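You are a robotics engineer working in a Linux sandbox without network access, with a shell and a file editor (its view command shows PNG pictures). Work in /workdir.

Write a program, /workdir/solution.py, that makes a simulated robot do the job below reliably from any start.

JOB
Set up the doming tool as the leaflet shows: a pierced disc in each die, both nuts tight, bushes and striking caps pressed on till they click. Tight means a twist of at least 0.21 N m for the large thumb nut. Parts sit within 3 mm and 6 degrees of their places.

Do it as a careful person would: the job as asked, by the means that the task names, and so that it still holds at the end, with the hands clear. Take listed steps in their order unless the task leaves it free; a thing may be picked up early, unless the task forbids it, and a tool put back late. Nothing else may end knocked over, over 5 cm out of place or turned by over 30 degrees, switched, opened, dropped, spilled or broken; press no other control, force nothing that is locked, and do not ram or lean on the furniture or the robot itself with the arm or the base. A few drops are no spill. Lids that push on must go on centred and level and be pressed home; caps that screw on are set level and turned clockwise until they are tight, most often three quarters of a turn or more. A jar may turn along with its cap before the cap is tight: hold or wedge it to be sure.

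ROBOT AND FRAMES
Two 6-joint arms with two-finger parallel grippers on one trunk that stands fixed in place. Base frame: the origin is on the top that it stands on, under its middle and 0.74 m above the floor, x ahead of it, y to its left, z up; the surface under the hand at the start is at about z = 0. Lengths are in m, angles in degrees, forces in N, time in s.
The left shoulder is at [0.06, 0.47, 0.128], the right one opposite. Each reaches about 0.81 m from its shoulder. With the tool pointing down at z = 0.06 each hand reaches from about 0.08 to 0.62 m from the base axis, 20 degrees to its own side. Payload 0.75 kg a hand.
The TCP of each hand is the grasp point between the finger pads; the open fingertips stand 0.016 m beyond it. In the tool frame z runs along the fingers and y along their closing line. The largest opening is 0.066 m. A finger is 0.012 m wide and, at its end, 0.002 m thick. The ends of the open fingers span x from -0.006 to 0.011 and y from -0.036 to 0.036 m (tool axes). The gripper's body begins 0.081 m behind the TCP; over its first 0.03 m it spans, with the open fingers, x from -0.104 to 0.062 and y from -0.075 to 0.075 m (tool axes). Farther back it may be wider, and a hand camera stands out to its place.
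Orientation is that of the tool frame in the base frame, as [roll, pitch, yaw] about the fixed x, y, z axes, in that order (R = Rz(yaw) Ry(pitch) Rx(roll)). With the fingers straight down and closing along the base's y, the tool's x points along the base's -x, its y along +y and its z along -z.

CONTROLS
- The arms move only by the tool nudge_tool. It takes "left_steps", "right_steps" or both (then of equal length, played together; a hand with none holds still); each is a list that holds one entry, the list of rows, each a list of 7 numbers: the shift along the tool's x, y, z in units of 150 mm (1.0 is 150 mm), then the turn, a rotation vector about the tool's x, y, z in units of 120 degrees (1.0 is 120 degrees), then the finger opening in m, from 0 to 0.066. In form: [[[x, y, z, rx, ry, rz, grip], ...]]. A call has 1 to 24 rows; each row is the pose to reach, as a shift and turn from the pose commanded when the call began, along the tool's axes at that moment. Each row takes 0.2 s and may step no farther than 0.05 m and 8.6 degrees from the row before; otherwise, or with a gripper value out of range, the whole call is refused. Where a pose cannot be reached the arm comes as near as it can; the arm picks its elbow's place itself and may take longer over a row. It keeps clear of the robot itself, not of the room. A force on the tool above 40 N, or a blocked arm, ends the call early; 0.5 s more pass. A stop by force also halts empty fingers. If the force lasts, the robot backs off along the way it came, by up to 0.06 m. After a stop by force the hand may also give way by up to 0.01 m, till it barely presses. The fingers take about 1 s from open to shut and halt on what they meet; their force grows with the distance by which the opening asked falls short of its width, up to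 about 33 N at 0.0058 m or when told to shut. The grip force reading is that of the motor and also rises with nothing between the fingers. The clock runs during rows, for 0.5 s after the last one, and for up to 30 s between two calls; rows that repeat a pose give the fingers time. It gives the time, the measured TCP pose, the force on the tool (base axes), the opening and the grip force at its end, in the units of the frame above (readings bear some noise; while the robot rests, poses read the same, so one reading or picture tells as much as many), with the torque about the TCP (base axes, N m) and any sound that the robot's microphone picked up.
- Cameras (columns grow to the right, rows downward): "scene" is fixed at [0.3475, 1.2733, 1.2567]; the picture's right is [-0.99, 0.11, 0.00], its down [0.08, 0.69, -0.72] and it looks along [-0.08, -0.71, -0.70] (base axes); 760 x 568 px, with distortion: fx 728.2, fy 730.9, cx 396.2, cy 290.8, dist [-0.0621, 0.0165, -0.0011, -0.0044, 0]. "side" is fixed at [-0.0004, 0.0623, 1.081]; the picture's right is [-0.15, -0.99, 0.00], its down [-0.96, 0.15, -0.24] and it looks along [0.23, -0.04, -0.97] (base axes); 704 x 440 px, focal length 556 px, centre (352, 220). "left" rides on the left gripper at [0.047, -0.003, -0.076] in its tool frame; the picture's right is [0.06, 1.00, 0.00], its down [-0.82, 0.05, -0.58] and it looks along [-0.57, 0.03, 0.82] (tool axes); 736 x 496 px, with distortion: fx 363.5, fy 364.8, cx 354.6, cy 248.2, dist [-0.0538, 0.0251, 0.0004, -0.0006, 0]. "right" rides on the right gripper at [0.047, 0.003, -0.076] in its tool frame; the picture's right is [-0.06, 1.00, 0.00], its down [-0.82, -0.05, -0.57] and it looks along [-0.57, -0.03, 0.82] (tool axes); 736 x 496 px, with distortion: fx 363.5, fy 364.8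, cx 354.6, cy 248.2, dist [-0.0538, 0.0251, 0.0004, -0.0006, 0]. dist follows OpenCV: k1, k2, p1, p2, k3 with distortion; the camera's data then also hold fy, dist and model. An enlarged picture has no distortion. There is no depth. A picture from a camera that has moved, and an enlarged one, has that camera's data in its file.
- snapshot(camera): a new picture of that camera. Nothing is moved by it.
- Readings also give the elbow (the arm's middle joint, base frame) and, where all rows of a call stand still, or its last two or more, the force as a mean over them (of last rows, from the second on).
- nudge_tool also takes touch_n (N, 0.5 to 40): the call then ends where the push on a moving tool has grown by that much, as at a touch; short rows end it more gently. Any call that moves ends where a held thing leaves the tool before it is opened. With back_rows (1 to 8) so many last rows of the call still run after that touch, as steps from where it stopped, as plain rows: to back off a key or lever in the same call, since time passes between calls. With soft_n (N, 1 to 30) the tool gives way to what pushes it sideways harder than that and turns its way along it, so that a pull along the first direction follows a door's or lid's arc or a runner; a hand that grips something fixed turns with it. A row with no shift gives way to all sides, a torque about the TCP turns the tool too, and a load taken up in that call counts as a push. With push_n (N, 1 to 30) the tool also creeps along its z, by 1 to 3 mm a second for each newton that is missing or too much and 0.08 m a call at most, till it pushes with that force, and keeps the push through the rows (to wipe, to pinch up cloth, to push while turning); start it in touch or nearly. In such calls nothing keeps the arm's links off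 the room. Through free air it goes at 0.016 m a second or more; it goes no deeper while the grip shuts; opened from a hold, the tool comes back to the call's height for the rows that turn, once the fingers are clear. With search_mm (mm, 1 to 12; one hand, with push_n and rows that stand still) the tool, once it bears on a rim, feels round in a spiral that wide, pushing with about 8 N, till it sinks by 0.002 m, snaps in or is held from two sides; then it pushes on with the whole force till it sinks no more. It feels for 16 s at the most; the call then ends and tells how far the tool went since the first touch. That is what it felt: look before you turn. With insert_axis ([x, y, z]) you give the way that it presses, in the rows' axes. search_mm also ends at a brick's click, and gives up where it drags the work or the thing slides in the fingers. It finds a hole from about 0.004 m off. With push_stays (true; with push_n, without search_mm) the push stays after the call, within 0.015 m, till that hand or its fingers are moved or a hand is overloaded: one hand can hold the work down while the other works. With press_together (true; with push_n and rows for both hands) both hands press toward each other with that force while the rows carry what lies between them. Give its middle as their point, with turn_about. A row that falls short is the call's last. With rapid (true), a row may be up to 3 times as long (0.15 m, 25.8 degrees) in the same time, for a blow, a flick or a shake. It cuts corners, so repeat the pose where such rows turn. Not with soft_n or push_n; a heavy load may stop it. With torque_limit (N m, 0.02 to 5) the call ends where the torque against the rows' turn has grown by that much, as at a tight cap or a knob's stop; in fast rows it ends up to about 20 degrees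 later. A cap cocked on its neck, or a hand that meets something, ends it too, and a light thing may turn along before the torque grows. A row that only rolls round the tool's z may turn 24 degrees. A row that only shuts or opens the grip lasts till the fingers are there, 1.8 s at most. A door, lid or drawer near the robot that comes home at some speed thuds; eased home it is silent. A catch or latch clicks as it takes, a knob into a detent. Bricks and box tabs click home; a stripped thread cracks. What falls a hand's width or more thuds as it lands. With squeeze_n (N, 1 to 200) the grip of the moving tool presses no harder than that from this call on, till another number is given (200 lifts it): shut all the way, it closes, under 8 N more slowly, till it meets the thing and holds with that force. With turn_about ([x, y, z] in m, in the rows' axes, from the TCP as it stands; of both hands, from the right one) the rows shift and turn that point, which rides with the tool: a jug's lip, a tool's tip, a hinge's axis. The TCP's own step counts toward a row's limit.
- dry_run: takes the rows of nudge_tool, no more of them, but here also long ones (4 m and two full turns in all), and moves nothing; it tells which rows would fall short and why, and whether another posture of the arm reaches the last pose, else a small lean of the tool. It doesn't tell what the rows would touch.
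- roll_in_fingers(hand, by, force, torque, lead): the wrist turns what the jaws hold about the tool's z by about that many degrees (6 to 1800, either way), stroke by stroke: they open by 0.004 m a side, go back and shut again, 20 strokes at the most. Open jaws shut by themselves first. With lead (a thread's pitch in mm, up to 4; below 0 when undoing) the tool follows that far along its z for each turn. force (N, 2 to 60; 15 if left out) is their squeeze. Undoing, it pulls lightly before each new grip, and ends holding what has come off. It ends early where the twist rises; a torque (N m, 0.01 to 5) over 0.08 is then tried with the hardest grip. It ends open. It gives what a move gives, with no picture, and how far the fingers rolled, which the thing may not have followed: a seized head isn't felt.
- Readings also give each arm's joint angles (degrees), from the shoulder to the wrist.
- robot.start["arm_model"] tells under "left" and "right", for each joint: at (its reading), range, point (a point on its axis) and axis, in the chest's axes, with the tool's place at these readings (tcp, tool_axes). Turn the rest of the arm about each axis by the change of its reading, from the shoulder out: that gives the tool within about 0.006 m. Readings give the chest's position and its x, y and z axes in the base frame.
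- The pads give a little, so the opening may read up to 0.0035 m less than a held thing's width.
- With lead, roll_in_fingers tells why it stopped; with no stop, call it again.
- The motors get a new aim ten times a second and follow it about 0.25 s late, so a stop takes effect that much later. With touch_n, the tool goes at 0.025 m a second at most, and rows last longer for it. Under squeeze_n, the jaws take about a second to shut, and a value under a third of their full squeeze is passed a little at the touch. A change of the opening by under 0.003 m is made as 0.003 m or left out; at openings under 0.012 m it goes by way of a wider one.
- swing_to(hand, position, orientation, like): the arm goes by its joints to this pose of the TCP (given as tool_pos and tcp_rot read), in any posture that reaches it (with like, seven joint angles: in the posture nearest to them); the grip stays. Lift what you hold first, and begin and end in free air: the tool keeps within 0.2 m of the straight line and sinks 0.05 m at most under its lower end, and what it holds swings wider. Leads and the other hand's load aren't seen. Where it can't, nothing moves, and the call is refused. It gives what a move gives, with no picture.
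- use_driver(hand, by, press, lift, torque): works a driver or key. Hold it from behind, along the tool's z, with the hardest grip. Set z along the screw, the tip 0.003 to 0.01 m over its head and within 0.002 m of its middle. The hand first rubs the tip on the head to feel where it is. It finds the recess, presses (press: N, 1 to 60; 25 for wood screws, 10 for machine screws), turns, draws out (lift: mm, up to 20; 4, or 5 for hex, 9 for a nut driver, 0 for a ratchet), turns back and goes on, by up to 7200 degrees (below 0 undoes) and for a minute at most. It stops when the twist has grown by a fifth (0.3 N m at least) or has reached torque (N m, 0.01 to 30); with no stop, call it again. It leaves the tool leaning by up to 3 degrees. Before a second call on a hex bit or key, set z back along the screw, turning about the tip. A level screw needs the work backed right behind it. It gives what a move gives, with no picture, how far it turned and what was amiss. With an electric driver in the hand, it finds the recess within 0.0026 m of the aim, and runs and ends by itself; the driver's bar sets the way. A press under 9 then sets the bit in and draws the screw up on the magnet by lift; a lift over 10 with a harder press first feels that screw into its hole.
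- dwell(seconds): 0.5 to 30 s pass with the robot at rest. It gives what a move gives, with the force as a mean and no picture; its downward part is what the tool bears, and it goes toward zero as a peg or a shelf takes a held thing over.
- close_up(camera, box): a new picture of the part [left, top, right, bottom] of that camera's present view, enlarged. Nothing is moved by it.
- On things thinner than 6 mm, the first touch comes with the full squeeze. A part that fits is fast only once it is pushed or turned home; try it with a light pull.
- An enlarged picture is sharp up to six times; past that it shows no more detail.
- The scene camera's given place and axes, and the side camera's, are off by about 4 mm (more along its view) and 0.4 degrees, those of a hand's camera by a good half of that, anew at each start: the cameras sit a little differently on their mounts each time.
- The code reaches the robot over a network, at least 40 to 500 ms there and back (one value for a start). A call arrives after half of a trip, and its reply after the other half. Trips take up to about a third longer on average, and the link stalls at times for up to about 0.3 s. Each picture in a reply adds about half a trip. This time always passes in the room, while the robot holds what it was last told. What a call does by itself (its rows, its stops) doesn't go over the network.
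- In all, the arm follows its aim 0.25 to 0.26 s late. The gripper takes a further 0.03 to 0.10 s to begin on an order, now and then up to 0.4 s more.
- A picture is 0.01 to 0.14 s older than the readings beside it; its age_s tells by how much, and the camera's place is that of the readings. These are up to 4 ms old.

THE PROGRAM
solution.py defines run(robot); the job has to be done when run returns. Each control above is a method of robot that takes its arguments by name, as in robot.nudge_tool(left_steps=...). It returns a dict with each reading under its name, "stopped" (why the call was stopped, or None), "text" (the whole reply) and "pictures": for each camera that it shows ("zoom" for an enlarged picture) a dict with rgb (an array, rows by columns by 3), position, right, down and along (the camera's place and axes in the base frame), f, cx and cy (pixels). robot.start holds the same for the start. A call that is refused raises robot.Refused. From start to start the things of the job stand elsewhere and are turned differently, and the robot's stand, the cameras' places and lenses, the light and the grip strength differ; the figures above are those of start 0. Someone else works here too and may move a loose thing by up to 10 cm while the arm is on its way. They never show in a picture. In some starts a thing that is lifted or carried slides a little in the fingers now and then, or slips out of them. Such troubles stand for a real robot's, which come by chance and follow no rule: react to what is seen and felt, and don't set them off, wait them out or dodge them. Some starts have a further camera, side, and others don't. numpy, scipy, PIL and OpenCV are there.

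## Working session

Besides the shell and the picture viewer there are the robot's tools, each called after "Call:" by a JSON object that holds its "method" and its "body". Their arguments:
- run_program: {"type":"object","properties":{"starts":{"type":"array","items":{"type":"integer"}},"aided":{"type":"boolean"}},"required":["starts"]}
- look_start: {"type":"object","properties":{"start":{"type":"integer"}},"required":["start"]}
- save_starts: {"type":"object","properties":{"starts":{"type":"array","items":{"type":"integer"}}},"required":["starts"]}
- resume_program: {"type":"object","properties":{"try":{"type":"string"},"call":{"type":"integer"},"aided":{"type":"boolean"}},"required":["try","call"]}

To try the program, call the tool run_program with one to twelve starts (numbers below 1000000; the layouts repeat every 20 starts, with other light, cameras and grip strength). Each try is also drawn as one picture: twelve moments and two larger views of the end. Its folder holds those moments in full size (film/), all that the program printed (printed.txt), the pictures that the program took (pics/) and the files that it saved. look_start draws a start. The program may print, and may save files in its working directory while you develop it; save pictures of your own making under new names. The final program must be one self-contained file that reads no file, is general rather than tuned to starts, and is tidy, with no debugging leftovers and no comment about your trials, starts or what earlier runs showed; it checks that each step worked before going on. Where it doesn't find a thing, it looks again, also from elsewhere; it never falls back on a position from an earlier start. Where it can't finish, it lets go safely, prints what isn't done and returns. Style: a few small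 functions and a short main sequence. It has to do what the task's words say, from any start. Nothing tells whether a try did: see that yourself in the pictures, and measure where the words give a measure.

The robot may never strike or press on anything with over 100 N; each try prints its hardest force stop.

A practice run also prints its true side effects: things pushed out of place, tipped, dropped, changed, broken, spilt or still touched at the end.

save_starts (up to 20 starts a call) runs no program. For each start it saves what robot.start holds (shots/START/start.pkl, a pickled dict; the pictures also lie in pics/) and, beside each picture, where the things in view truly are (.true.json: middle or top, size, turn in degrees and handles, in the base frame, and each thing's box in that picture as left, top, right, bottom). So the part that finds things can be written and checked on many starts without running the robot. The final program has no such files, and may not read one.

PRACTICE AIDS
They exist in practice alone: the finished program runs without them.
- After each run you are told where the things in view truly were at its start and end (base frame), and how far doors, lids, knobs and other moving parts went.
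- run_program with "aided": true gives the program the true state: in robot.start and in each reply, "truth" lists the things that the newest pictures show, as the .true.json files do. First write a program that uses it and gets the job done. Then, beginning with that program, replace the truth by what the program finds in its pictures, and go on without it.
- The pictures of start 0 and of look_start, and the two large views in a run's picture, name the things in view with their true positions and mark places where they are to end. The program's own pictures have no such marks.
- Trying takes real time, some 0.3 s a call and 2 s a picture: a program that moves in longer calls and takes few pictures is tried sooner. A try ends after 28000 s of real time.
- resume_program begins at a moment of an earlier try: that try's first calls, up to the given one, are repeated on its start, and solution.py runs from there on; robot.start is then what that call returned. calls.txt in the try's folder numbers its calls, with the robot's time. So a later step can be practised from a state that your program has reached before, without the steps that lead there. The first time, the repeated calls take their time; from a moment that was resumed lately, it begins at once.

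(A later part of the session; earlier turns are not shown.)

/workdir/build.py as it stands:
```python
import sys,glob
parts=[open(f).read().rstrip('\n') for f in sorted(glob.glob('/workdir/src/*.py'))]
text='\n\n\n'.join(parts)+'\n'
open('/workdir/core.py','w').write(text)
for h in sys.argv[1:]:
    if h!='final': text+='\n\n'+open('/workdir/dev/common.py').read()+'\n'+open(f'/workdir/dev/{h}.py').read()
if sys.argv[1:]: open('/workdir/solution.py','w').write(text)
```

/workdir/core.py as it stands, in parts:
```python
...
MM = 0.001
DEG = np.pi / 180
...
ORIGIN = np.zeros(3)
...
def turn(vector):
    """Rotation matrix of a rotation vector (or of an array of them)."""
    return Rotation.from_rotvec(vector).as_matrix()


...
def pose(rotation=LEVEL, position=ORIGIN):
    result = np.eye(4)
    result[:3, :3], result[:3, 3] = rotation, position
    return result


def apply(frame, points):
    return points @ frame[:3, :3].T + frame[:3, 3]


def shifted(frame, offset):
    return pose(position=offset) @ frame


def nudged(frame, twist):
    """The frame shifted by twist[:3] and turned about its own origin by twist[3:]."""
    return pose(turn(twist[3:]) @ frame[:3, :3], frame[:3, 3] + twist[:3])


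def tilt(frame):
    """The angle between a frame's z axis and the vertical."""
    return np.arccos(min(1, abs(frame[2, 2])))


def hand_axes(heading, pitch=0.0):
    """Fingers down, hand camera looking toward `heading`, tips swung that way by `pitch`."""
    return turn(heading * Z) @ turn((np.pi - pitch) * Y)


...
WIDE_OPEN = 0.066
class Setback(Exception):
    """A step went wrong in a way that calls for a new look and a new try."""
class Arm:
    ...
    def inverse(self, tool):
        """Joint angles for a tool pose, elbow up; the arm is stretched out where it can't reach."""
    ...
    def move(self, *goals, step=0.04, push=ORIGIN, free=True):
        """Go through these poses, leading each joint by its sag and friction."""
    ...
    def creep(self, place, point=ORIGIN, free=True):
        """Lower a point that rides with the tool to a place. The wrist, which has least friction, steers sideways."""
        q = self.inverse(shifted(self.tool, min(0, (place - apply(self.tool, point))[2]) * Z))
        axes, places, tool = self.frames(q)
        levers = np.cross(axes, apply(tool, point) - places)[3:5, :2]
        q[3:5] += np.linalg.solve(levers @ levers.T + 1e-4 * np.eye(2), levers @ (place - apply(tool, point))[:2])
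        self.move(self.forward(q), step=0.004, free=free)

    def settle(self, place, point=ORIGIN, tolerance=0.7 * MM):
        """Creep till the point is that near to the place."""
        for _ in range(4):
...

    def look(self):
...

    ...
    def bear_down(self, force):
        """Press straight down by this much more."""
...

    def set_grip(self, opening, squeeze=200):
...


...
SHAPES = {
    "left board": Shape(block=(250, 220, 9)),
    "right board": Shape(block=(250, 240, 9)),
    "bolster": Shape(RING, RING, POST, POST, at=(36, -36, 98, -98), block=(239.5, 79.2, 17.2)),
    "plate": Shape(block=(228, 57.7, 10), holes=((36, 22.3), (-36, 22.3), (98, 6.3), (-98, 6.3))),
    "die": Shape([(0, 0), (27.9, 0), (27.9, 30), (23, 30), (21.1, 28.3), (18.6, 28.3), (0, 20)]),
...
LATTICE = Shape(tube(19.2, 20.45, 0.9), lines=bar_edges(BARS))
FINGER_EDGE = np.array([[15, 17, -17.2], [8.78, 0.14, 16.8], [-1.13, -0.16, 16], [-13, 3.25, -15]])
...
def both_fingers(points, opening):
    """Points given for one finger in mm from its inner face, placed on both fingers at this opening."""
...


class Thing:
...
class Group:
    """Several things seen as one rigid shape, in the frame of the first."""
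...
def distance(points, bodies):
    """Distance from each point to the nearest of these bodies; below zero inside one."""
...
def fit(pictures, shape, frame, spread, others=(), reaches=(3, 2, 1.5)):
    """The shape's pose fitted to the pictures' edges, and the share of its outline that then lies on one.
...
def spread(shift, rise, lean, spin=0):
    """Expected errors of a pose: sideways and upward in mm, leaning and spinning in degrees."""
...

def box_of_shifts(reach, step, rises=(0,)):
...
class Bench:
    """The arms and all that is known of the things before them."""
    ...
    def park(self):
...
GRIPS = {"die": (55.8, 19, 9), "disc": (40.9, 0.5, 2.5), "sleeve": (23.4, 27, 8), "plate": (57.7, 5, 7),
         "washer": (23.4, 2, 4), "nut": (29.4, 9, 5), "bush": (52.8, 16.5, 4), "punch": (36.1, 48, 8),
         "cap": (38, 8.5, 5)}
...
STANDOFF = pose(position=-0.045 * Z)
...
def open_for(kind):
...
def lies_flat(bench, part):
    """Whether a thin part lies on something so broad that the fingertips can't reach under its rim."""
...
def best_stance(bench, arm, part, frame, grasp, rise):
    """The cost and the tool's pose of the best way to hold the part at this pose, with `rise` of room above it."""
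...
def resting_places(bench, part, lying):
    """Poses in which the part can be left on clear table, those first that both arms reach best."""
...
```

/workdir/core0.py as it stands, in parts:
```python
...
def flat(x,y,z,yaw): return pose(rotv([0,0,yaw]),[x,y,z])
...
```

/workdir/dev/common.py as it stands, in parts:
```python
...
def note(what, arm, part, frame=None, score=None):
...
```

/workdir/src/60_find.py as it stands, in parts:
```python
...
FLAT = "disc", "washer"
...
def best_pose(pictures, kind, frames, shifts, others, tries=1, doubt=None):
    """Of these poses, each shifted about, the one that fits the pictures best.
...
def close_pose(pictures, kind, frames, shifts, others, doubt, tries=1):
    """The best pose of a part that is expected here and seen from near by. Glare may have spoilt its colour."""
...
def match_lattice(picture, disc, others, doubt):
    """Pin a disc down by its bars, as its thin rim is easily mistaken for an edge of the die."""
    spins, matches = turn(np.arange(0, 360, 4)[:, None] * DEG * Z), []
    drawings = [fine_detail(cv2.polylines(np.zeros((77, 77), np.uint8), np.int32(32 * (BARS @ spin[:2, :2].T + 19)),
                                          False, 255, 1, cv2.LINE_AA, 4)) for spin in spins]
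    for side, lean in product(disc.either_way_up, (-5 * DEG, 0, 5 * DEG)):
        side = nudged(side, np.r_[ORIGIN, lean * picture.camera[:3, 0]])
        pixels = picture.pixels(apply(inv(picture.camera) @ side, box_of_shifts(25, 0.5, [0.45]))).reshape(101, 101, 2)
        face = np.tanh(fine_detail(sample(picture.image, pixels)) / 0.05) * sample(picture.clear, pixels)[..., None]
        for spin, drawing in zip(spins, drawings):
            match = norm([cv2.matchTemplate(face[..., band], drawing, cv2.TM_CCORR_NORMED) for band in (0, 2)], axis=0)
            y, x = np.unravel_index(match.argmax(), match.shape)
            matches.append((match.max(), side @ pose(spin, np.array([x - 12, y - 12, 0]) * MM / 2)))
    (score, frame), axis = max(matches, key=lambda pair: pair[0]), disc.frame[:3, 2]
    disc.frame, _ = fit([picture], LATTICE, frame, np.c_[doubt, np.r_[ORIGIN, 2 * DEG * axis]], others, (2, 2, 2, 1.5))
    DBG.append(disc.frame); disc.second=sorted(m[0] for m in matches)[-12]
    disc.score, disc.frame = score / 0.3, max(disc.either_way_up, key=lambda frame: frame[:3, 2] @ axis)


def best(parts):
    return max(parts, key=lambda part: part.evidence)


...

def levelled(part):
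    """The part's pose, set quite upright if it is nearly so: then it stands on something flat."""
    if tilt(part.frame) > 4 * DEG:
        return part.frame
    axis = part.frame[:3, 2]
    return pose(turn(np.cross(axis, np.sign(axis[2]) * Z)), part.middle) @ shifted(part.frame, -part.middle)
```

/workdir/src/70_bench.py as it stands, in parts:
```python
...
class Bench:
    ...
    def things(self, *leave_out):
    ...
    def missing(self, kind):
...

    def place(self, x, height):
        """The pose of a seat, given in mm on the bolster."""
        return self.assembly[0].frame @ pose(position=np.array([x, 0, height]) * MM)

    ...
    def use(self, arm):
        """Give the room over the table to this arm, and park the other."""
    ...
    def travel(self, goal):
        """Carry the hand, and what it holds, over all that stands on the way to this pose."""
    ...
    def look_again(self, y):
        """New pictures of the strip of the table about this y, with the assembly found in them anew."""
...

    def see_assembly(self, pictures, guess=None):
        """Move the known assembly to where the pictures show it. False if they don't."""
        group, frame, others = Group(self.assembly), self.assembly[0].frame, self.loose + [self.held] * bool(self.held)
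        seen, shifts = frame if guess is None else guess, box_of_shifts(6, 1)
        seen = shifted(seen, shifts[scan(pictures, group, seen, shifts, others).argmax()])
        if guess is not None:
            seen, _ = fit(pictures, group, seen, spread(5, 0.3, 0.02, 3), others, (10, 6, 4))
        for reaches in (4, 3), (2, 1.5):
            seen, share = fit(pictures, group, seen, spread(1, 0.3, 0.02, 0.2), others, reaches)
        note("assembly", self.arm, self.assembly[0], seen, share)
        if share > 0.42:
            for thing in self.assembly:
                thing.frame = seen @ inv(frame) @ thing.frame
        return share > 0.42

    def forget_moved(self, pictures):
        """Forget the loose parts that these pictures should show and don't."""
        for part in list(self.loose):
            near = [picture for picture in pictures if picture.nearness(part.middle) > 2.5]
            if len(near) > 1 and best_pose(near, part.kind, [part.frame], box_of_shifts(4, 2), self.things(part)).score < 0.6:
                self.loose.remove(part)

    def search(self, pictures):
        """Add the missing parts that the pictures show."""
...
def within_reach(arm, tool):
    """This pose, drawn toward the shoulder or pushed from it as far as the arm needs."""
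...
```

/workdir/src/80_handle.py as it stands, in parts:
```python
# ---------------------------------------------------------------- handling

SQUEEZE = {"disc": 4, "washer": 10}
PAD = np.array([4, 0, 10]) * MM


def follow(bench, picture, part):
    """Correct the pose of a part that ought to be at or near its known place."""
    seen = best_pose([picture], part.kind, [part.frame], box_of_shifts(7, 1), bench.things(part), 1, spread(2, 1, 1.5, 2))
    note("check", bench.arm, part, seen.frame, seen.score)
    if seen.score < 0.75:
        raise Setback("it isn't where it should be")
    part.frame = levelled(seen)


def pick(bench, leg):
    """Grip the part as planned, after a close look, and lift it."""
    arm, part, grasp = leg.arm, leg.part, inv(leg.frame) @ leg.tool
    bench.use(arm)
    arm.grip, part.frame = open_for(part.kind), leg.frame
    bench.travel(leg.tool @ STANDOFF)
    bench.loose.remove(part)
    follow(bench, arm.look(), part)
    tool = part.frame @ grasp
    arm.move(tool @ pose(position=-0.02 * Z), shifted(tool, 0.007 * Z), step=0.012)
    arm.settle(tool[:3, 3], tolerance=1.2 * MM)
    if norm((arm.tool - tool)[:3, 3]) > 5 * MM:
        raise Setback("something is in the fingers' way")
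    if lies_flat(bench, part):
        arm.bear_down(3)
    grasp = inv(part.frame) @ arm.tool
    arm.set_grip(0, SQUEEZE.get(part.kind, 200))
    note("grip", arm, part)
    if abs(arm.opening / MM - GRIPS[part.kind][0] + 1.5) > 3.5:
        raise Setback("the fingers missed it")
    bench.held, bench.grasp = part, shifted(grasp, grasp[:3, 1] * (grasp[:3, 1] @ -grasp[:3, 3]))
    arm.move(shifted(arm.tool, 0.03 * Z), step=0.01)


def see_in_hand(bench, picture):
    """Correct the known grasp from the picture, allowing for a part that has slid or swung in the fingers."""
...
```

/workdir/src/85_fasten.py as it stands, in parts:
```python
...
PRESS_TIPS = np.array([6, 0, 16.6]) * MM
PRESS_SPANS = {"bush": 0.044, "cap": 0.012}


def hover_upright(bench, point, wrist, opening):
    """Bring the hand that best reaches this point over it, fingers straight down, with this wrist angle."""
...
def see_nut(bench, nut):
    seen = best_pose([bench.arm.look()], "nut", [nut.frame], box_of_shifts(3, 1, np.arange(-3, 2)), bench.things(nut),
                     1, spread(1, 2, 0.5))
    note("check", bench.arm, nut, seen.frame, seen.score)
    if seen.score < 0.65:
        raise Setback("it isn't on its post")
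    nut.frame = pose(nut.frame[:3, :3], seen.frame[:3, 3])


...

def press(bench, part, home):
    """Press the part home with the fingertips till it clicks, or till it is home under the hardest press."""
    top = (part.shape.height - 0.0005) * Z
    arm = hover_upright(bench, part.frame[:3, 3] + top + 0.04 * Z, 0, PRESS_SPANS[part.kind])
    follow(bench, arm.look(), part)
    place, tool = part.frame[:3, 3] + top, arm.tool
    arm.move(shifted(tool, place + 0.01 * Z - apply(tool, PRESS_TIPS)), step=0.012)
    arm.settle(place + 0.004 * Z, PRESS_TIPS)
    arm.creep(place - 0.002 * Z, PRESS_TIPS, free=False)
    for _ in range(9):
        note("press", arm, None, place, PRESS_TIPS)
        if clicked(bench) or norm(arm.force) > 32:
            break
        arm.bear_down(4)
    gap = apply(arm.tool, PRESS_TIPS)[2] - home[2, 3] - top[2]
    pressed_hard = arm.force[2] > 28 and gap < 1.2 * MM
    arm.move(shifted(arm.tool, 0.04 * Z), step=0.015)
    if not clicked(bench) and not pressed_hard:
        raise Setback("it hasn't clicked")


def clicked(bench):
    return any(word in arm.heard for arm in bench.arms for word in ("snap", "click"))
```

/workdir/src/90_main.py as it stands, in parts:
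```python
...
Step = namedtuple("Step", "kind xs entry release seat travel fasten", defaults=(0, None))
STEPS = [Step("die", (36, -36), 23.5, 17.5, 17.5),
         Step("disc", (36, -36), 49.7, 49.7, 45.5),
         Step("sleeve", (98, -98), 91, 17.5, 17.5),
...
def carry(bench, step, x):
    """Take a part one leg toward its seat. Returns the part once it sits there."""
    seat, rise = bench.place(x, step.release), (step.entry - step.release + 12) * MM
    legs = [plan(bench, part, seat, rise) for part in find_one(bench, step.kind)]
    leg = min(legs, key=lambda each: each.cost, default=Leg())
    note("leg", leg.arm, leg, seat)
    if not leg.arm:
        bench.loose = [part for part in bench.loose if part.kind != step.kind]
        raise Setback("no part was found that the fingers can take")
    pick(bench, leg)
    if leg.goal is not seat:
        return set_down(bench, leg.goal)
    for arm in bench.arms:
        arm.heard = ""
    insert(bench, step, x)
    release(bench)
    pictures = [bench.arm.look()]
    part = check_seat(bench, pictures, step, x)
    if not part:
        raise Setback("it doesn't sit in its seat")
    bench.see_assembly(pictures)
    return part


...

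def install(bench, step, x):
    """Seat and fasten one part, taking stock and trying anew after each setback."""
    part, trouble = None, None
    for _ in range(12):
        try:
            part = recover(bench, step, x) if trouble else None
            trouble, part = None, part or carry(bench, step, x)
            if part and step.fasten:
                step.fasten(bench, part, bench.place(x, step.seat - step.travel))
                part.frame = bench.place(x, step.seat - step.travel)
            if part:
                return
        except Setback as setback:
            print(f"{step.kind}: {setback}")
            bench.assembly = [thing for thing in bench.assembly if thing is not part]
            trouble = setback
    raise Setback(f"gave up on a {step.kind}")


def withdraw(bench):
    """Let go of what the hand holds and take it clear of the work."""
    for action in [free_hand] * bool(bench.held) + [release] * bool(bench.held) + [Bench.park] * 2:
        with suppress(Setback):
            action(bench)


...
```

```bash
cd /workdir && python3 - <<'E'
def sub(f,a,b,n=1):
    s=open('src/'+f).read(); assert s.count(a)==1,(f,a,s.count(a)); open('src/'+f,'w').write(s.replace(a,b))
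sub('60_find.py',"    DBG.append(disc.frame); disc.second=sorted(m[0] for m in matches)[-12]\n","")
sub('60_find.py',"matches.append((match.max(), side","matches.append((match.max() * (1 - abs(lean)), side")
sub('60_find.py',"score / 0.3, max","score / 0.25, max")
sub('70_bench.py','''    def see_assembly(self, pictures, guess=None):
        """Move the known assembly to where the pictures show it. False if they don't."""
        group, frame, others = Group(self.assembly), self.assembly[0].frame, self.loose + [self.held] * bool(self.held)
''','''    def see_assembly(self, pictures, guess=None, behind=()):
        """Move the known assembly to where the pictures show it, behind these things. False if they don't."""
        group, frame = Group([thing for thing in self.assembly if thing.kind != "disc"]), self.assembly[0].frame
        others = self.loose + [self.held] * bool(self.held) + list(behind)
''')
sub('70_bench.py','''    def place(self, x, height):''','''    def hand_is_full(self):
        width = GRIPS[self.held.kind][0] * MM if self.held else np.inf
        return self.arm.opening > 0.7 * width and "left the tool" not in self.arm.stopped

    def place(self, x, height):''')
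sub('70_bench.py','''            if len(near) > 1 and best_pose(near, part.kind, [part.frame], box_of_shifts(4, 2), self.things(part)).score < 0.6:
                self.loose.remove(part)
''','''            seen = best_pose(near, part.kind, [part.frame], box_of_shifts(4, 2), self.things(part))
            if len(near) > 1 and seen.score < 0.6:
                self.loose.remove(part)
''')
open('src/80_handle.py','w').write('''# ---------------------------------------------------------------- handling

SQUEEZE = {"disc": 4, "washer": 10}
WEIGHT = {"die": 4, "punch": 4, "plate": 1.5}
PAD = np.array([4, 0, 10]) * MM
# For each try at a seat: how far aside to aim, in mm along and across the fingers' line, and the force to give up at.
TRIES = [(0, 0, 6.5), (0, 0, 6.5), (1.3, 0, 8), (-1.3, 0, 8), (0, 1.3, 8), (0, -1.3, 8), (2.5, 0, 10), (-2.5, 0, 10),
         (0, 0, 14)]


def follow(bench, picture, part):
    """Correct the pose of a part that ought to be at or near its known place."""
    seen = close_pose([picture], part.kind, [part.frame], box_of_shifts(7, 1), bench.things(part), spread(2, 1, 1.5, 2))
    note("check", bench.arm, part, seen.frame, seen.score)
    if seen.score < 0.75:
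        raise Setback("it isn't where it should be")
    part.frame = levelled(seen)


def pick(bench, leg):
    """Grip the part as planned, after a close look, and lift it."""
    arm, part, grasp = leg.arm, leg.part, inv(leg.frame) @ leg.tool
    bench.use(arm)
    arm.grip, part.frame = open_for(part.kind), leg.frame
    bench.travel(leg.tool @ STANDOFF)
    bench.loose.remove(part)
    follow(bench, arm.look(), part)
    tool = min((part.frame @ pose(turn(spin * DEG * Z)) @ grasp for spin in range(360 if part.kind == "disc" else 1)),
               key=lambda option: norm(option - leg.tool))
    arm.move(tool @ pose(position=-0.02 * Z), shifted(tool, 0.007 * Z), step=0.012)
    arm.settle(tool[:3, 3], tolerance=1.2 * MM)
    if norm((arm.tool - tool)[:3, 3]) > 5 * MM:
        raise Setback("something is in the fingers' way")
    if lies_flat(bench, part):
        arm.bear_down(3)
    grasp = inv(part.frame) @ arm.tool
    arm.set_grip(0, SQUEEZE.get(part.kind, 200))
    note("grip", arm, part)
    if abs(arm.opening / MM - GRIPS[part.kind][0] + 1.5) > 3.5:
        raise Setback("the fingers missed it")
    bench.held, bench.grasp = part, shifted(grasp, grasp[:3, 1] * (grasp[:3, 1] @ -grasp[:3, 3]))
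    arm.load = WEIGHT.get(part.kind, 0)
    arm.move(shifted(arm.tool, 0.03 * Z), step=0.01)


def see_in_hand(bench, picture):
    """Correct the known grasp from the picture, allowing for a part that has slid or swung in the fingers."""
    part, tool = bench.held, bench.arm.tool
    if not bench.hand_is_full():
        raise Setback("it has slipped out")
    rivals = []
    for swings, slides, doubt in (([0], [0], (1, 0.3, 0.4, 0.3, 0.8, 0.3)),
                                  (range(-24, 25, 4), range(-4, 11), (1.5, 0.5, 1.5, 1, 3, 1))):
        frames = [tool @ pose(turn(swing * DEG * Y), PAD) @ shifted(inv(bench.grasp), -PAD) for swing in swings]
        shifts = np.array([(x, 0, z) for x in range(-6, 7) for z in slides]) * MM @ tool[:3, :3].T
        doubt = np.kron(np.eye(2), tool[:3, :3]) * doubt * np.repeat([MM, DEG], 3)
        rivals.append(close_pose([picture], part.kind, frames, shifts, (), doubt, 3))
    seen = rivals[int(rivals[1].score > 1.15 * rivals[0].score + 0.05)]
    note("hand", bench.arm, part, seen.frame, rivals)
    part.frame, bench.grasp = seen.frame, inv(seen.frame) @ tool


def raised(bench, goal):
    """The goal of the held part, raised as far as the fingertips need to clear what is under them."""
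    tips = apply(goal @ bench.grasp, np.vstack(both_fingers(FINGER_EDGE[1:3], bench.arm.opening)) * MM)
    points = tips + np.arange(-0.5, 10, 0.5)[:, None, None] * MM * Z
    gaps = np.minimum(distance(points, [body for thing in bench.assembly for body in thing.solid]), points[..., 2])
    return shifted(goal, (gaps.min(1) < 0).sum() * 0.5 * MM * Z * (goal[2, 2] > 0.9))


def stance(bench, goal, rise):
    """The best pose of the tool for holding its part at the goal."""
    _, tool = best_stance(bench, bench.arm, bench.held, goal, bench.grasp, rise)
    if tool is None:
        raise Setback("it can't be set down as it is held")
    return tool


def aligned(bench, goal, tool):
    """The tool's pose that holds its part at the goal, turned as nearly like this pose as may be."""
    across = goal[:3, :3].T @ tool[:3, 1]
    spin = np.arctan2(across[1], across[0]) - np.arctan2(bench.grasp[1, 1], bench.grasp[0, 1])
    if bench.held.kind == "plate":
        spin = np.pi * round(spin / np.pi)
    return goal @ pose(turn(spin * Z)) @ bench.grasp


def line_up(bench, find_goal, entry):
    """Hold the part just over its goal, and correct by sight till two looks agree. Returns the goal."""
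    arm, tool = bench.arm, stance(bench, raised(bench, find_goal(None)), entry + 0.01)
    bench.travel(shifted(tool, (entry + 0.016) * Z))
    for looks in range(5):
        picture, before = arm.look(), tool
        see_in_hand(bench, picture)
        goal = raised(bench, find_goal(picture))
        tool = aligned(bench, goal, tool)
        change = norm((tool - before)[:3, 3]) + 0.04 * norm((tool - before)[:3, 2])
        if looks and change < 2 * MM:
            break
        if change > 8 * MM:
            tool = stance(bench, goal, entry + 0.01)
            bench.travel(shifted(tool, (entry + 0.016) * Z))
        else:
            arm.move(shifted(tool, (entry + 0.008) * Z), step=0.006)
    return goal


def lower(bench, place, entry, force=6.5):
    """Let the held part down, gently where it enters. Returns how far above its place it comes to a stop."""
    arm, foot = bench.arm, inv(bench.grasp)[:3, 3]
    arm.settle(place + (entry + 0.003) * Z, foot)
    height, stalls = (apply(arm.tool, foot) - place)[2], 0
    while height > (2 if stalls else 0.5) * MM and not (stalls > 2 or stalls and arm.force[2] + arm.load > force):
        note("lower", arm, None, place, foot)
        step = (4 + 3 * stalls) * MM if height > entry - 4 * MM or stalls else 14 * MM
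        arm.creep(place + max(height - step, -(1 + 3 * stalls) * MM) * Z, foot, free=False)
        before, height = height, (apply(arm.tool, foot) - place)[2]
        stalls = stalls + 1 if before - height < MM else 0
    note("lowered", arm, None, place, foot)
    return height


def release(bench):
    """Take the load off the hand, open it and draw it back."""
    arm, tool = bench.arm, bench.arm.tool
    bench.held, arm.load = None, 0
    arm.move(tool, free=False)
    arm.set_grip(arm.opening + 0.012)
    arm.move(within_reach(arm, tool @ STANDOFF), step=0.015)


def set_down(bench, goal):
    """Leave the held part on the table at this pose, and see where it comes to rest."""
    part = bench.held
    lower(bench, line_up(bench, lambda picture: goal, 0)[:3, 3], 0)
    release(bench)
    part.frame = goal
    follow(bench, bench.arm.look(), part)
    bench.loose.append(part)


def insert(bench, step, x):
    """Bring the held part down into its seat, with a new look and a slightly other aim if it stays on the rim."""
    def find_goal(picture):
        if picture and not bench.see_assembly([picture]):
            bench.look_again(bench.assembly[0].frame[1, 3])
        return bench.place(x, step.release)

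    entry = (step.entry - step.release) * MM
    for along, across, force in TRIES:
        place, line = line_up(bench, find_goal, entry)[:3, 3], bench.arm.tool[:3, 1]
        if lower(bench, place + (along * np.cross(line, Z) + across * line) * MM, entry, force) < 3.5 * MM:
            return
    raise Setback("it doesn't go in")


def check_seat(bench, pictures, step, x):
    """Add a part to the assembly if these close pictures show it in its seat."""
    bench.see_assembly(pictures, behind=[Thing(step.kind, bench.place(x, step.seat))])
    frames = [bench.place(x, step.seat - share * step.travel) for share in np.linspace(0, 1, 1 + int(step.travel))]
    seen = close_pose(pictures, step.kind, frames, box_of_shifts(3, 1), bench.things(), spread(1, 1, 1.5, 1))
    frame = min(frames, key=lambda frame: norm((seen.frame - frame)[:3, 3]))
    off = (seen.frame - frame)[:3, 3]
    note("seat", bench.arm, Thing(step.kind, frames[0]), seen.frame, seen.score)
    if seen.score > 0.75 and norm(off[:2]) < 1.8 * MM and abs(off[2]) < 2.5 * MM and tilt(seen.frame) < 5 * DEG:
        bench.assembly.append(Thing(step.kind, frame))
        return bench.assembly[-1]


def find_askew(bench, pictures, step, x):
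    """A part that these close pictures show caught at or over its seat, if any."""
    seat, middle = bench.place(x, step.seat), pose(position=SHAPES[step.kind].middle)
    frames = [nudged(seat @ middle, np.r_[ORIGIN, lean * DEG / MM]) @ inv(middle) for lean in box_of_shifts(24, 12)]
    shifts = box_of_shifts(9, 3, np.arange(0, step.entry - step.seat + 3, 3))
    seen = close_pose(pictures, step.kind, frames, shifts, bench.things(), spread(3, 3, 5, 2), 5)
    note("seat", bench.arm, Thing(step.kind, seat), seen.frame, seen.score)
    return seen if seen.score > 0.85 else None
''')
s=open('src/85_fasten.py').read()
a=s.index('def press(bench'); b=s.index('def clicked')
s=s[:a]+'''def touch(arm, place):
    """Set the fingertips down lightly on this place."""
    arm.move(shifted(arm.tool, place + 0.01 * Z - apply(arm.tool, PRESS_TIPS)), step=0.012)
    arm.settle(place + 0.004 * Z, PRESS_TIPS)
    arm.creep(place - 0.002 * Z, PRESS_TIPS, free=False)


def centre_disc(bench, x):
    """Slide a disc that lies on the die's rim into the recess, by closing the fingertips on it from two sides."""
    for wrist in 0, 90 * DEG:
        arm = hover_upright(bench, bench.place(x, DIE_TOP + 40)[:3, 3], wrist, 0.054)
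        bench.see_assembly([arm.look()])
        touch(arm, bench.place(x, DIE_TOP)[:3, 3])
        arm.bear_down(2)
        arm.set_grip(0.0415, 4)
        arm.set_grip(0.054)
        arm.move(shifted(arm.tool, 0.04 * Z), step=0.015)


def press(bench, part, home):
    """Press the part home with the fingertips till it clicks, or till it is home under the hardest press."""
    top = (part.shape.height - 0.0005) * Z
    arm = hover_upright(bench, part.frame[:3, 3] + top + 0.04 * Z, 0, PRESS_SPANS[part.kind])
    follow(bench, arm.look(), part)
    touch(arm, part.frame[:3, 3] + top)
    for _ in range(9):
        note("press", arm, None, part.frame[:3, 3] + top, PRESS_TIPS)
        if clicked(bench) or norm(arm.force) > 32:
            break
        arm.bear_down(4)
    gap = apply(arm.tool, PRESS_TIPS)[2] - home[2, 3] - top[2]
    pressed_hard = arm.force[2] > 28 and gap < 1.2 * MM
    arm.move(shifted(arm.tool, 0.04 * Z), step=0.015)
    if not clicked(bench) and not pressed_hard:
        raise Setback("it hasn't clicked")


'''+s[b:]
s=s.replace('PRESS_SPANS = {"bush": 0.044, "cap": 0.012}','PRESS_SPANS = {"bush": 0.044, "cap": 0.012}\nDIE_TOP = 47.5')
s=s.replace('''    seen = best_pose([bench.arm.look()], "nut", [nut.frame], box_of_shifts(3, 1, np.arange(-3, 2)), bench.things(nut),
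                     1, spread(1, 2, 0.5))''','''    seen = close_pose([bench.arm.look()], "nut", [nut.frame], box_of_shifts(3, 1, np.arange(-3, 2)), bench.things(nut),
                      spread(1, 2, 0.5))''')
open('src/85_fasten.py','w').write(s)
sub('90_main.py','Step("disc", (36, -36), 49.7, 49.7, 45.5)','Step("disc", (36, -36), 49.7, 49.7, 45.8)')
s=open('src/90_main.py').read()
a=s.index('    pictures = [bench.arm.look()]\n    part = check'); b=s.index('def install')
s=s[:a]+'''    part = check_seat(bench, [bench.arm.look()], step, x) or inspect_seat(bench, step, x)
    if not part:
        raise Setback("it doesn't sit in its seat")
    return part


def inspect_seat(bench, step, x):
    """Look at a seat closely from two sides. Returns the part if it sits there; notes one that is caught askew."""
    over = bench.place(x, step.entry + 30)[:3, 3] + SHAPES[step.kind].height * Z
    for _ in range(3):
        pictures = [hover_upright(bench, over, wrist * DEG, WIDE_OPEN).look() for wrist in (-60, 60)]
        part = check_seat(bench, pictures, step, x)
        askew = not part and find_askew(bench, pictures, step, x)
        if not (askew and askew.kind == "disc" and askew.lowest < (DIE_TOP + 3) * MM):
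            break
        centre_disc(bench, x)
    bench.loose += [askew] if askew else []
    return part


def free_hand(bench):
    """Leave on the table what the hand still holds, upright if it can be; or else just open the hand."""
    arm, part, options = bench.arm, bench.held, []
    if bench.hand_is_full():
        for place in resting_places(bench, part, part.kind not in FLAT):
            as_held = pose(hand_axes(arm.inverse(place)[0]), place[:3, 3]) @ inv(bench.grasp)
            for goal in raised(bench, place), shifted(as_held, (0.002 - Thing(part.kind, as_held).lowest) * Z):
                cost = best_stance(bench, arm, part, goal, bench.grasp, 0.03)[0] - 5 * goal[2, 2]
                options.append((cost + 8 * (np.sin(2 * tilt(goal)) > 0.02), goal))
        set_down(bench, min(options, key=lambda pair: pair[0])[1])
    else:
        release(bench)


def recover(bench, step, x):
    """Take stock about the place where the hand met trouble. Returns the part if it sits in its seat after all."""
    y = bench.arm.tool[1, 3]
    free_hand(bench)
    pictures = bench.look_again(y)
    bench.forget_moved(pictures)
    bench.search(pictures)
    return bench.missing(step.kind) and inspect_seat(bench, step, x)


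'''+s[b:]
open('src/90_main.py','w').write(s)
E
python3 build.py full; python3 -c "import core"; sed -n 1,200p truth.py | head -20
```

```text
import json,glob,pickle
def things(s):
    out=[]
    for f in glob.glob(f'/workdir/shots/{s}/pics/000_*.true.json'):
        d=json.load(open(f))
        for t in d['things']:
            if not any(o['name']==t['name'] and o['centre']==t['centre'] for o in out): out.append(t)
    return sorted(out,key=lambda t:(t['name'],t['centre'][1]))
if __name__=='__main__':
    for s in range(20):
        st=pickle.load(open(f'shots/{s}/start.pkl','rb'))
        print('==',s,list(st['pictures']),st['pictures']['scene']['position'],st['pictures'].get('side',{}).get('position'), 'sh',st['arm_model']['left']['point'][1])
        L={}
        for t in things(s):
            L.setdefault(t['name'],[]).append('(%d,%d,%d%s%s)'%(*[round(1000*c) for c in t['centre']],' y%d'%t['yaw'] if t['name'] in('die bolster','guide plate') or t['tilt'] else '',' T%d'%t['tilt'] if t['tilt'] else ''))
        print('  '+'; '.join(k.split()[-1]+''.join(v) for k,v in L.items()))
```

```bash
cd /workdir && cat > sub.py <<'E'
def sub(f,a,b):
    s=open('/workdir/src/'+f).read(); assert s.count(a)==1,(f,a,s.count(a)); open('/workdir/src/'+f,'w').write(s.replace(a,b))
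def cut(f,a,b,new):
    s=open('/workdir/src/'+f).read(); i=s.index(a); j=s.index(b,i) if b else len(s); open('/workdir/src/'+f,'w').write(s[:i]+new+s[j:])
E
python3 - <<'E'
from sub import *
sub('80_handle.py','''    tool = min((part.frame @ pose(turn(spin * DEG * Z)) @ grasp for spin in range(360 if part.kind == "disc" else 1)),
               key=lambda option: norm(option - leg.tool))
''','''    tool = part.frame @ grasp
''')
cut('60_find.py','    (score, frame), axis = max(matches','def best(parts)','''    score, frame = max(matches, key=lambda pair: pair[0])
    frame, _ = fit([picture], LATTICE, frame, np.c_[doubt, np.r_[ORIGIN, 2 * DEG * frame[:3, 2]]], others, (2, 2, 2, 1.5))
    disc.score, disc.frame = score / 0.25, in_line(disc, frame[:3, 2], apply(frame, disc.shape.middle))


''')
cut('60_find.py','def levelled',None,'''def in_line(part, line, middle):
    """The part's pose, moved to this middle and tipped a little so that its axis runs along this line."""
    axis = part.frame[:3, 2]
    return pose(turn(np.cross(axis, np.sign(axis @ line) * line)), middle) @ shifted(part.frame, -part.middle)


def levelled(part):
    """The part's pose, set quite upright if it is nearly so: then it stands on something flat."""
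    return in_line(part, Z, part.middle) if tilt(part.frame) < 4 * DEG else part.frame
''')
sub('90_main.py','''            for goal in raised(bench, place), shifted(as_held, (0.002 - Thing(part.kind, as_held).lowest) * Z):
                cost = best_stance(bench, arm, part, goal, bench.grasp, 0.03)[0] - 5 * goal[2, 2]
''','''            for goal in place, shifted(as_held, (0.002 - Thing(part.kind, as_held).lowest) * Z):
                cost = best_stance(bench, arm, part, raised(bench, goal), bench.grasp, 0.03)[0] - 5 * goal[2, 2]
''')
sub('90_main.py','''    for action in [free_hand] * bool(bench.held) + [release] * bool(bench.held) + [Bench.park] * 2:
        with suppress(Setback):
            action(bench)
''','''    for action in free_hand, release:
        with suppress(Setback):
            if bench.held:
                action(bench)
    with suppress(Setback):
        bench.park()
''')
E
echo '{}' > dev/resume.json; python3 build.py full; python3 -c "import core"; rm -rf runs/00[0-7]_* runs/01* runs/02*; du -sh runs; cat > lg.sh <<'E'
#!/bin/bash
# lg.sh RUN : short logs
for d in /workdir/runs/$1_*; do echo "--- $(basename $d) $(tail -n 2 $d/printed.txt 2>/dev/null | cut -c1-200 | tr '\n' ' ')"; grep -v -E " (check|hand|assembly|grip|stroke|lowered|press|leg|seat) |checkpoint|HEARD" $d/log.txt | sed -E 's/found .*MISSING/found MISSING/; s/found [a-z]{3}\[.*/found/' | cut -c1-${2:-170}; echo "snaps $(grep -c snap $d/log.txt) lowerings $(grep -c lowered $d/log.txt) stagings $(grep -c STAGE $d/log.txt) slid $(grep -c SLID $d/log.txt)"; done
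E
chmod +x lg.sh
```

```text
747M	runs
```

Call:
{"method": "run_program", "body": {"starts": [13,2,1,3], "aided": true}}

```text
start 13: the program ran to its end; ended at 1383 s after 747 calls; force stops 0; side effects: none; picture: runs/032_start13/film.png
truly, at the start (base frame, m): die bolster middle [0.319, -0.143, 0.046], turned 34.0 degrees; guide plate middle [0.351, -0.506, 0.026], turned 1.0 degrees; cup die middle [0.415, 0.157, 0.024], turned 174.0 degrees; pierced disc middle [0.35, 0.205, 0.024], turned -90.0 degrees; post sleeve middle [0.42, 0.218, 0.03], turned 131.0 degrees; thick washer middle [0.285, 0.215, 0.021], turned -90.0 degrees; doming punch middle [0.436, -0.335, 0.044], turned -89.0 degrees; cup die middle [0.431, 0.035, 0.024], turned -21.0 degrees; pierced disc middle [0.35, 0.13, 0.024], turned -90.0 degrees; post sleeve middle [0.223, 0.049, 0.03], turned -43.0 degrees; thick washer middle [0.285, 0.1, 0.021], turned -90.0 degrees; doming punch middle [0.437, -0.42, 0.044], turned -89.0 degrees; large thumb nut middle [0.246, 0.153, 0.017], turned 72.0 degrees; guide bush middle [0.348, -0.336, 0.02], turned -89.0 degrees; striking cap middle [0.263, -0.338, 0.019], turned -89.0 degrees; large thumb nut middle [0.306, 0.002, 0.008], turned -127.0 degrees
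truly, at the end (base frame, m): die bolster middle [0.319, -0.143, 0.046], turned 34.0 degrees; guide plate middle [0.319, -0.143, 0.065], turned 34.0 degrees; cup die middle [0.289, -0.163, 0.033], turned 118.0 degrees; pierced disc middle [0.289, -0.163, 0.046], turned -71.0 degrees; post sleeve middle [0.238, -0.198, 0.039], turned 89.0 degrees; thick washer middle [0.238, -0.198, 0.072], turned -133.0 degrees; doming punch middle [0.348, -0.123, 0.082], turned -100.0 degrees; cup die middle [0.349, -0.122, 0.033], turned -31.0 degrees; pierced disc middle [0.349, -0.122, 0.046], turned -69.0 degrees; post sleeve middle [0.4, -0.088, 0.039], turned -69.0 degrees; thick washer middle [0.4, -0.087, 0.072], turned 175.0 degrees; doming punch middle [0.289, -0.163, 0.082], turned -100.0 degrees; large thumb nut middle [0.238, -0.198, 0.081], turned 26.0 degrees; guide bush middle [0.289, -0.163, 0.071], turned -70.0 degrees; striking cap middle [0.349, -0.123, 0.12], turned -70.0 degrees; large thumb nut middle [0.4, -0.087, 0.081], turned -137.0 degrees

start 2: the program ran to its end; ended at 1409 s after 817 calls; force stops 0; side effects: none; picture: runs/032_start2/film.png
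truly, at the start (base frame, m): die bolster middle [0.274, -0.098, 0.046], turned 40.0 degrees; guide plate middle [0.33, -0.446, 0.026], turned -5.0 degrees; cup die middle [0.423, 0.229, 0.024], turned -87.0 degrees; pierced disc middle [0.342, 0.247, 0.024], turned -87.0 degrees; post sleeve middle [0.281, 0.186, 0.03], turned 84.0 degrees; thick washer middle [0.276, 0.253, 0.021], turned -87.0 degrees; doming punch middle [0.431, -0.284, 0.044], turned -95.0 degrees; cup die middle [0.436, 0.11, 0.024], turned -123.0 degrees; pierced disc middle [0.346, 0.172, 0.024], turned -87.0 degrees; post sleeve middle [0.308, 0.087, 0.03], turned -120.0 degrees; thick washer middle [0.283, 0.138, 0.021], turned -87.0 degrees; doming punch middle [0.424, -0.368, 0.044], turned -95.0 degrees; large thumb nut middle [0.237, 0.211, 0.017], turned -87.0 degrees; guide bush middle [0.344, -0.276, 0.02], turned -95.0 degrees; striking cap middle [0.259, -0.269, 0.019], turned -95.0 degrees; large thumb nut middle [0.226, 0.106, 0.017], turned -54.0 degrees
truly, at the end (base frame, m): die bolster middle [0.274, -0.097, 0.046], turned 40.0 degrees; guide plate middle [0.275, -0.097, 0.065], turned 40.0 degrees; cup die middle [0.247, -0.121, 0.033], turned -139.0 degrees; pierced disc middle [0.302, -0.073, 0.046], turned 72.0 degrees; post sleeve middle [0.199, -0.16, 0.039], turned 47.0 degrees; thick washer middle [0.199, -0.159, 0.072], turned 42.0 degrees; doming punch middle [0.247, -0.12, 0.082], turned -101.0 degrees; cup die middle [0.302, -0.074, 0.033], turned 111.0 degrees; pierced disc middle [0.246, -0.121, 0.046], turned 12.0 degrees; post sleeve middle [0.349, -0.034, 0.039], turned -101.0 degrees; thick washer middle [0.35, -0.034, 0.072], turned -91.0 degrees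; doming punch middle [0.302, -0.074, 0.082], turned -85.0 degrees; large thumb nut middle [0.349, -0.035, 0.081], turned 176.0 degrees; guide bush middle [0.247, -0.12, 0.071], turned -54.0 degrees; striking cap middle [0.247, -0.12, 0.118], turned -55.0 degrees; large thumb nut middle [0.199, -0.16, 0.081], turned -82.0 degrees

start 1: the program ran to its end; ended at 1372 s after 787 calls; force stops 0; side effects: none; picture: runs/032_start1/film.png
truly, at the start (base frame, m): die bolster middle [0.322, -0.09, 0.046], turned -94.0 degrees; guide plate middle [0.345, -0.455, 0.026], turned 0.0 degrees; cup die middle [0.43, 0.232, 0.024], turned -90.0 degrees; pierced disc middle [0.35, 0.255, 0.024], turned -90.0 degrees; post sleeve middle [0.193, 0.031, 0.011], turned -179.0 degrees; thick washer middle [0.285, 0.265, 0.021], turned -90.0 degrees; doming punch middle [0.433, -0.285, 0.044], turned -90.0 degrees; cup die middle [0.415, 0.08, 0.024], turned 81.0 degrees; pierced disc middle [0.35, 0.18, 0.024], turned -90.0 degrees; post sleeve middle [0.232, 0.273, 0.03], turned 19.0 degrees; thick washer middle [0.285, 0.15, 0.021], turned -90.0 degrees; doming punch middle [0.433, -0.37, 0.044], turned -90.0 degrees; large thumb nut middle [0.243, 0.225, 0.017], turned -90.0 degrees; guide bush middle [0.314, -0.251, 0.02], turned 0.0 degrees; striking cap middle [0.219, -0.251, 0.016], turned -40.0 degrees; large thumb nut middle [0.236, 0.181, 0.017], turned -173.0 degrees
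truly, at the end (base frame, m): die bolster middle [0.322, -0.09, 0.046], turned -94.0 degrees; guide plate middle [0.321, -0.09, 0.065], turned 86.0 degrees; cup die middle [0.32, -0.126, 0.033], turned -109.0 degrees; post sleeve middle [0.314, -0.188, 0.039], turned -93.0 degrees; thick washer middle [0.328, 0.007, 0.072], turned -113.0 degrees; doming punch middle [0.324, -0.054, 0.082], turned -97.0 degrees; cup die middle [0.325, -0.054, 0.033], turned 60.0 degrees; pierced disc middle [0.325, -0.054, 0.046], turned 41.0 degrees; post sleeve middle [0.328, 0.008, 0.039], turned -9.0 degrees; thick washer middle [0.314, -0.188, 0.072], turned -91.0 degrees; doming punch middle [0.319, -0.126, 0.082], turned -93.0 degrees; large thumb nut middle [0.315, -0.188, 0.081], turned -153.0 degrees; guide bush middle [0.319, -0.126, 0.071], turned -19.0 degrees; striking cap middle [0.319, -0.126, 0.118], turned -123.0 degrees; large thumb nut middle [0.329, 0.008, 0.081], turned 68.0 degrees; guide bush middle [0.324, -0.054, 0.071], turned -134.0 degrees

start 3: the program ran to its end; ended at 1562 s after 1007 calls; force stops 0; side effects: none; picture: runs/032_start3/film.png
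truly, at the start (base frame, m): die bolster middle [0.239, -0.123, 0.046], turned -161.0 degrees; guide plate middle [0.295, -0.505, 0.026], turned 0.0 degrees; cup die middle [0.379, 0.201, 0.024], turned -10.0 degrees; pierced disc middle [0.297, 0.206, 0.024], turned -90.0 degrees; post sleeve middle [0.336, -0.016, 0.011], turned -179.0 degrees; thick washer middle [0.232, 0.215, 0.021], turned -90.0 degrees; doming punch middle [0.383, -0.335, 0.044], turned -90.0 degrees; cup die middle [0.381, 0.111, 0.024], turned 150.0 degrees; pierced disc middle [0.297, 0.131, 0.024], turned -90.0 degrees; post sleeve middle [0.179, 0.025, 0.03], turned 170.0 degrees; thick washer middle [0.233, 0.1, 0.021], turned -90.0 degrees; doming punch middle [0.383, -0.42, 0.044], turned -90.0 degrees; large thumb nut middle [0.19, 0.175, 0.017], turned -90.0 degrees; guide bush middle [0.25, -0.291, 0.018], turned 51.0 degrees; striking cap middle [0.164, -0.345, 0.017], turned -147.0 degrees; large thumb nut middle [0.185, 0.132, 0.017], turned 95.0 degrees
truly, at the end (base frame, m): die bolster middle [0.239, -0.124, 0.046], turned -161.0 degrees; guide plate middle [0.239, -0.124, 0.065], turned 19.0 degrees; cup die middle [0.204, -0.135, 0.033], turned -66.0 degrees; pierced disc middle [0.205, -0.135, 0.046], turned -84.0 degrees; post sleeve middle [0.146, -0.156, 0.039], turned -100.0 degrees; thick washer middle [0.146, -0.155, 0.072], turned -106.0 degrees; doming punch middle [0.272, -0.112, 0.082], turned -87.0 degrees; cup die middle [0.272, -0.112, 0.033], turned 155.0 degrees; pierced disc middle [0.272, -0.112, 0.046], turned -115.0 degrees; post sleeve middle [0.331, -0.093, 0.039], turned 144.0 degrees; thick washer middle [0.331, -0.092, 0.072], turned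 -114.0 degrees; doming punch middle [0.205, -0.135, 0.082], turned -86.0 degrees; large thumb nut middle [0.146, -0.155, 0.081], turned 47.0 degrees; guide bush middle [0.205, -0.135, 0.071], turned 27.0 degrees; striking cap middle [0.162, -0.345, 0.017], turned -147.0 degrees; large thumb nut middle [0.331, -0.092, 0.081], turned 47.0 degrees
```

```bash
cd /workdir && ./lg.sh 032 170
```

```text
--- 032_start1 
  35   67s l  found
   STOP 44 nudge_tool stopped in row 4 (left hand): the held thing left the tool; the comman [0.4124, 0.0841, 0.1435] [-8.6, 9.6, -3.1] [47.6, 27.4, 0.0, 67.6, -0.1, 75.7
die: stopped in row 4 (left hand): the held thing left the tool; the commanded pose is now the measured one
  61  136s l  found
DONE
snaps 4 lowerings 21 stagings 1 slid 6
--- 032_start13 
  34   71s l  found
DONE
snaps 4 lowerings 21 stagings 3 slid 5
--- 032_start2 
  34   63s l  found
disc: it doesn't sit in its seat
 226  433s r  found
disc: the fingers missed it
 249  475s r  found
disc: no part was found that the fingers can take
 268  514s l  found MISSING ['disc']
DONE
snaps 4 lowerings 17 stagings 0 slid 1
--- 032_start3 
  34   61s l  found
cap: something is in the fingers' way
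 757 1174s r  found
cap: something is in the fingers' way
 781 1212s r  found
cap: something is in the fingers' way
 805 1249s r  found
cap: something is in the fingers' way
 829 1286s r  found
cap: something is in the fingers' way
 853 1323s r  found
cap: something is in the fingers' way
 877 1360s r  found
cap: something is in the fingers' way
 901 1397s r  found
cap: something is in the fingers' way
 925 1434s r  found
cap: something is in the fingers' way
 949 1471s r  found
cap: something is in the fingers' way
 973 1508s r  found
cap: something is in the fingers' way
 997 1545s r  found
cap: something is in the fingers' way
GAVE UP gave up on a cap
snaps 3 lowerings 25 stagings 0 slid 4
```

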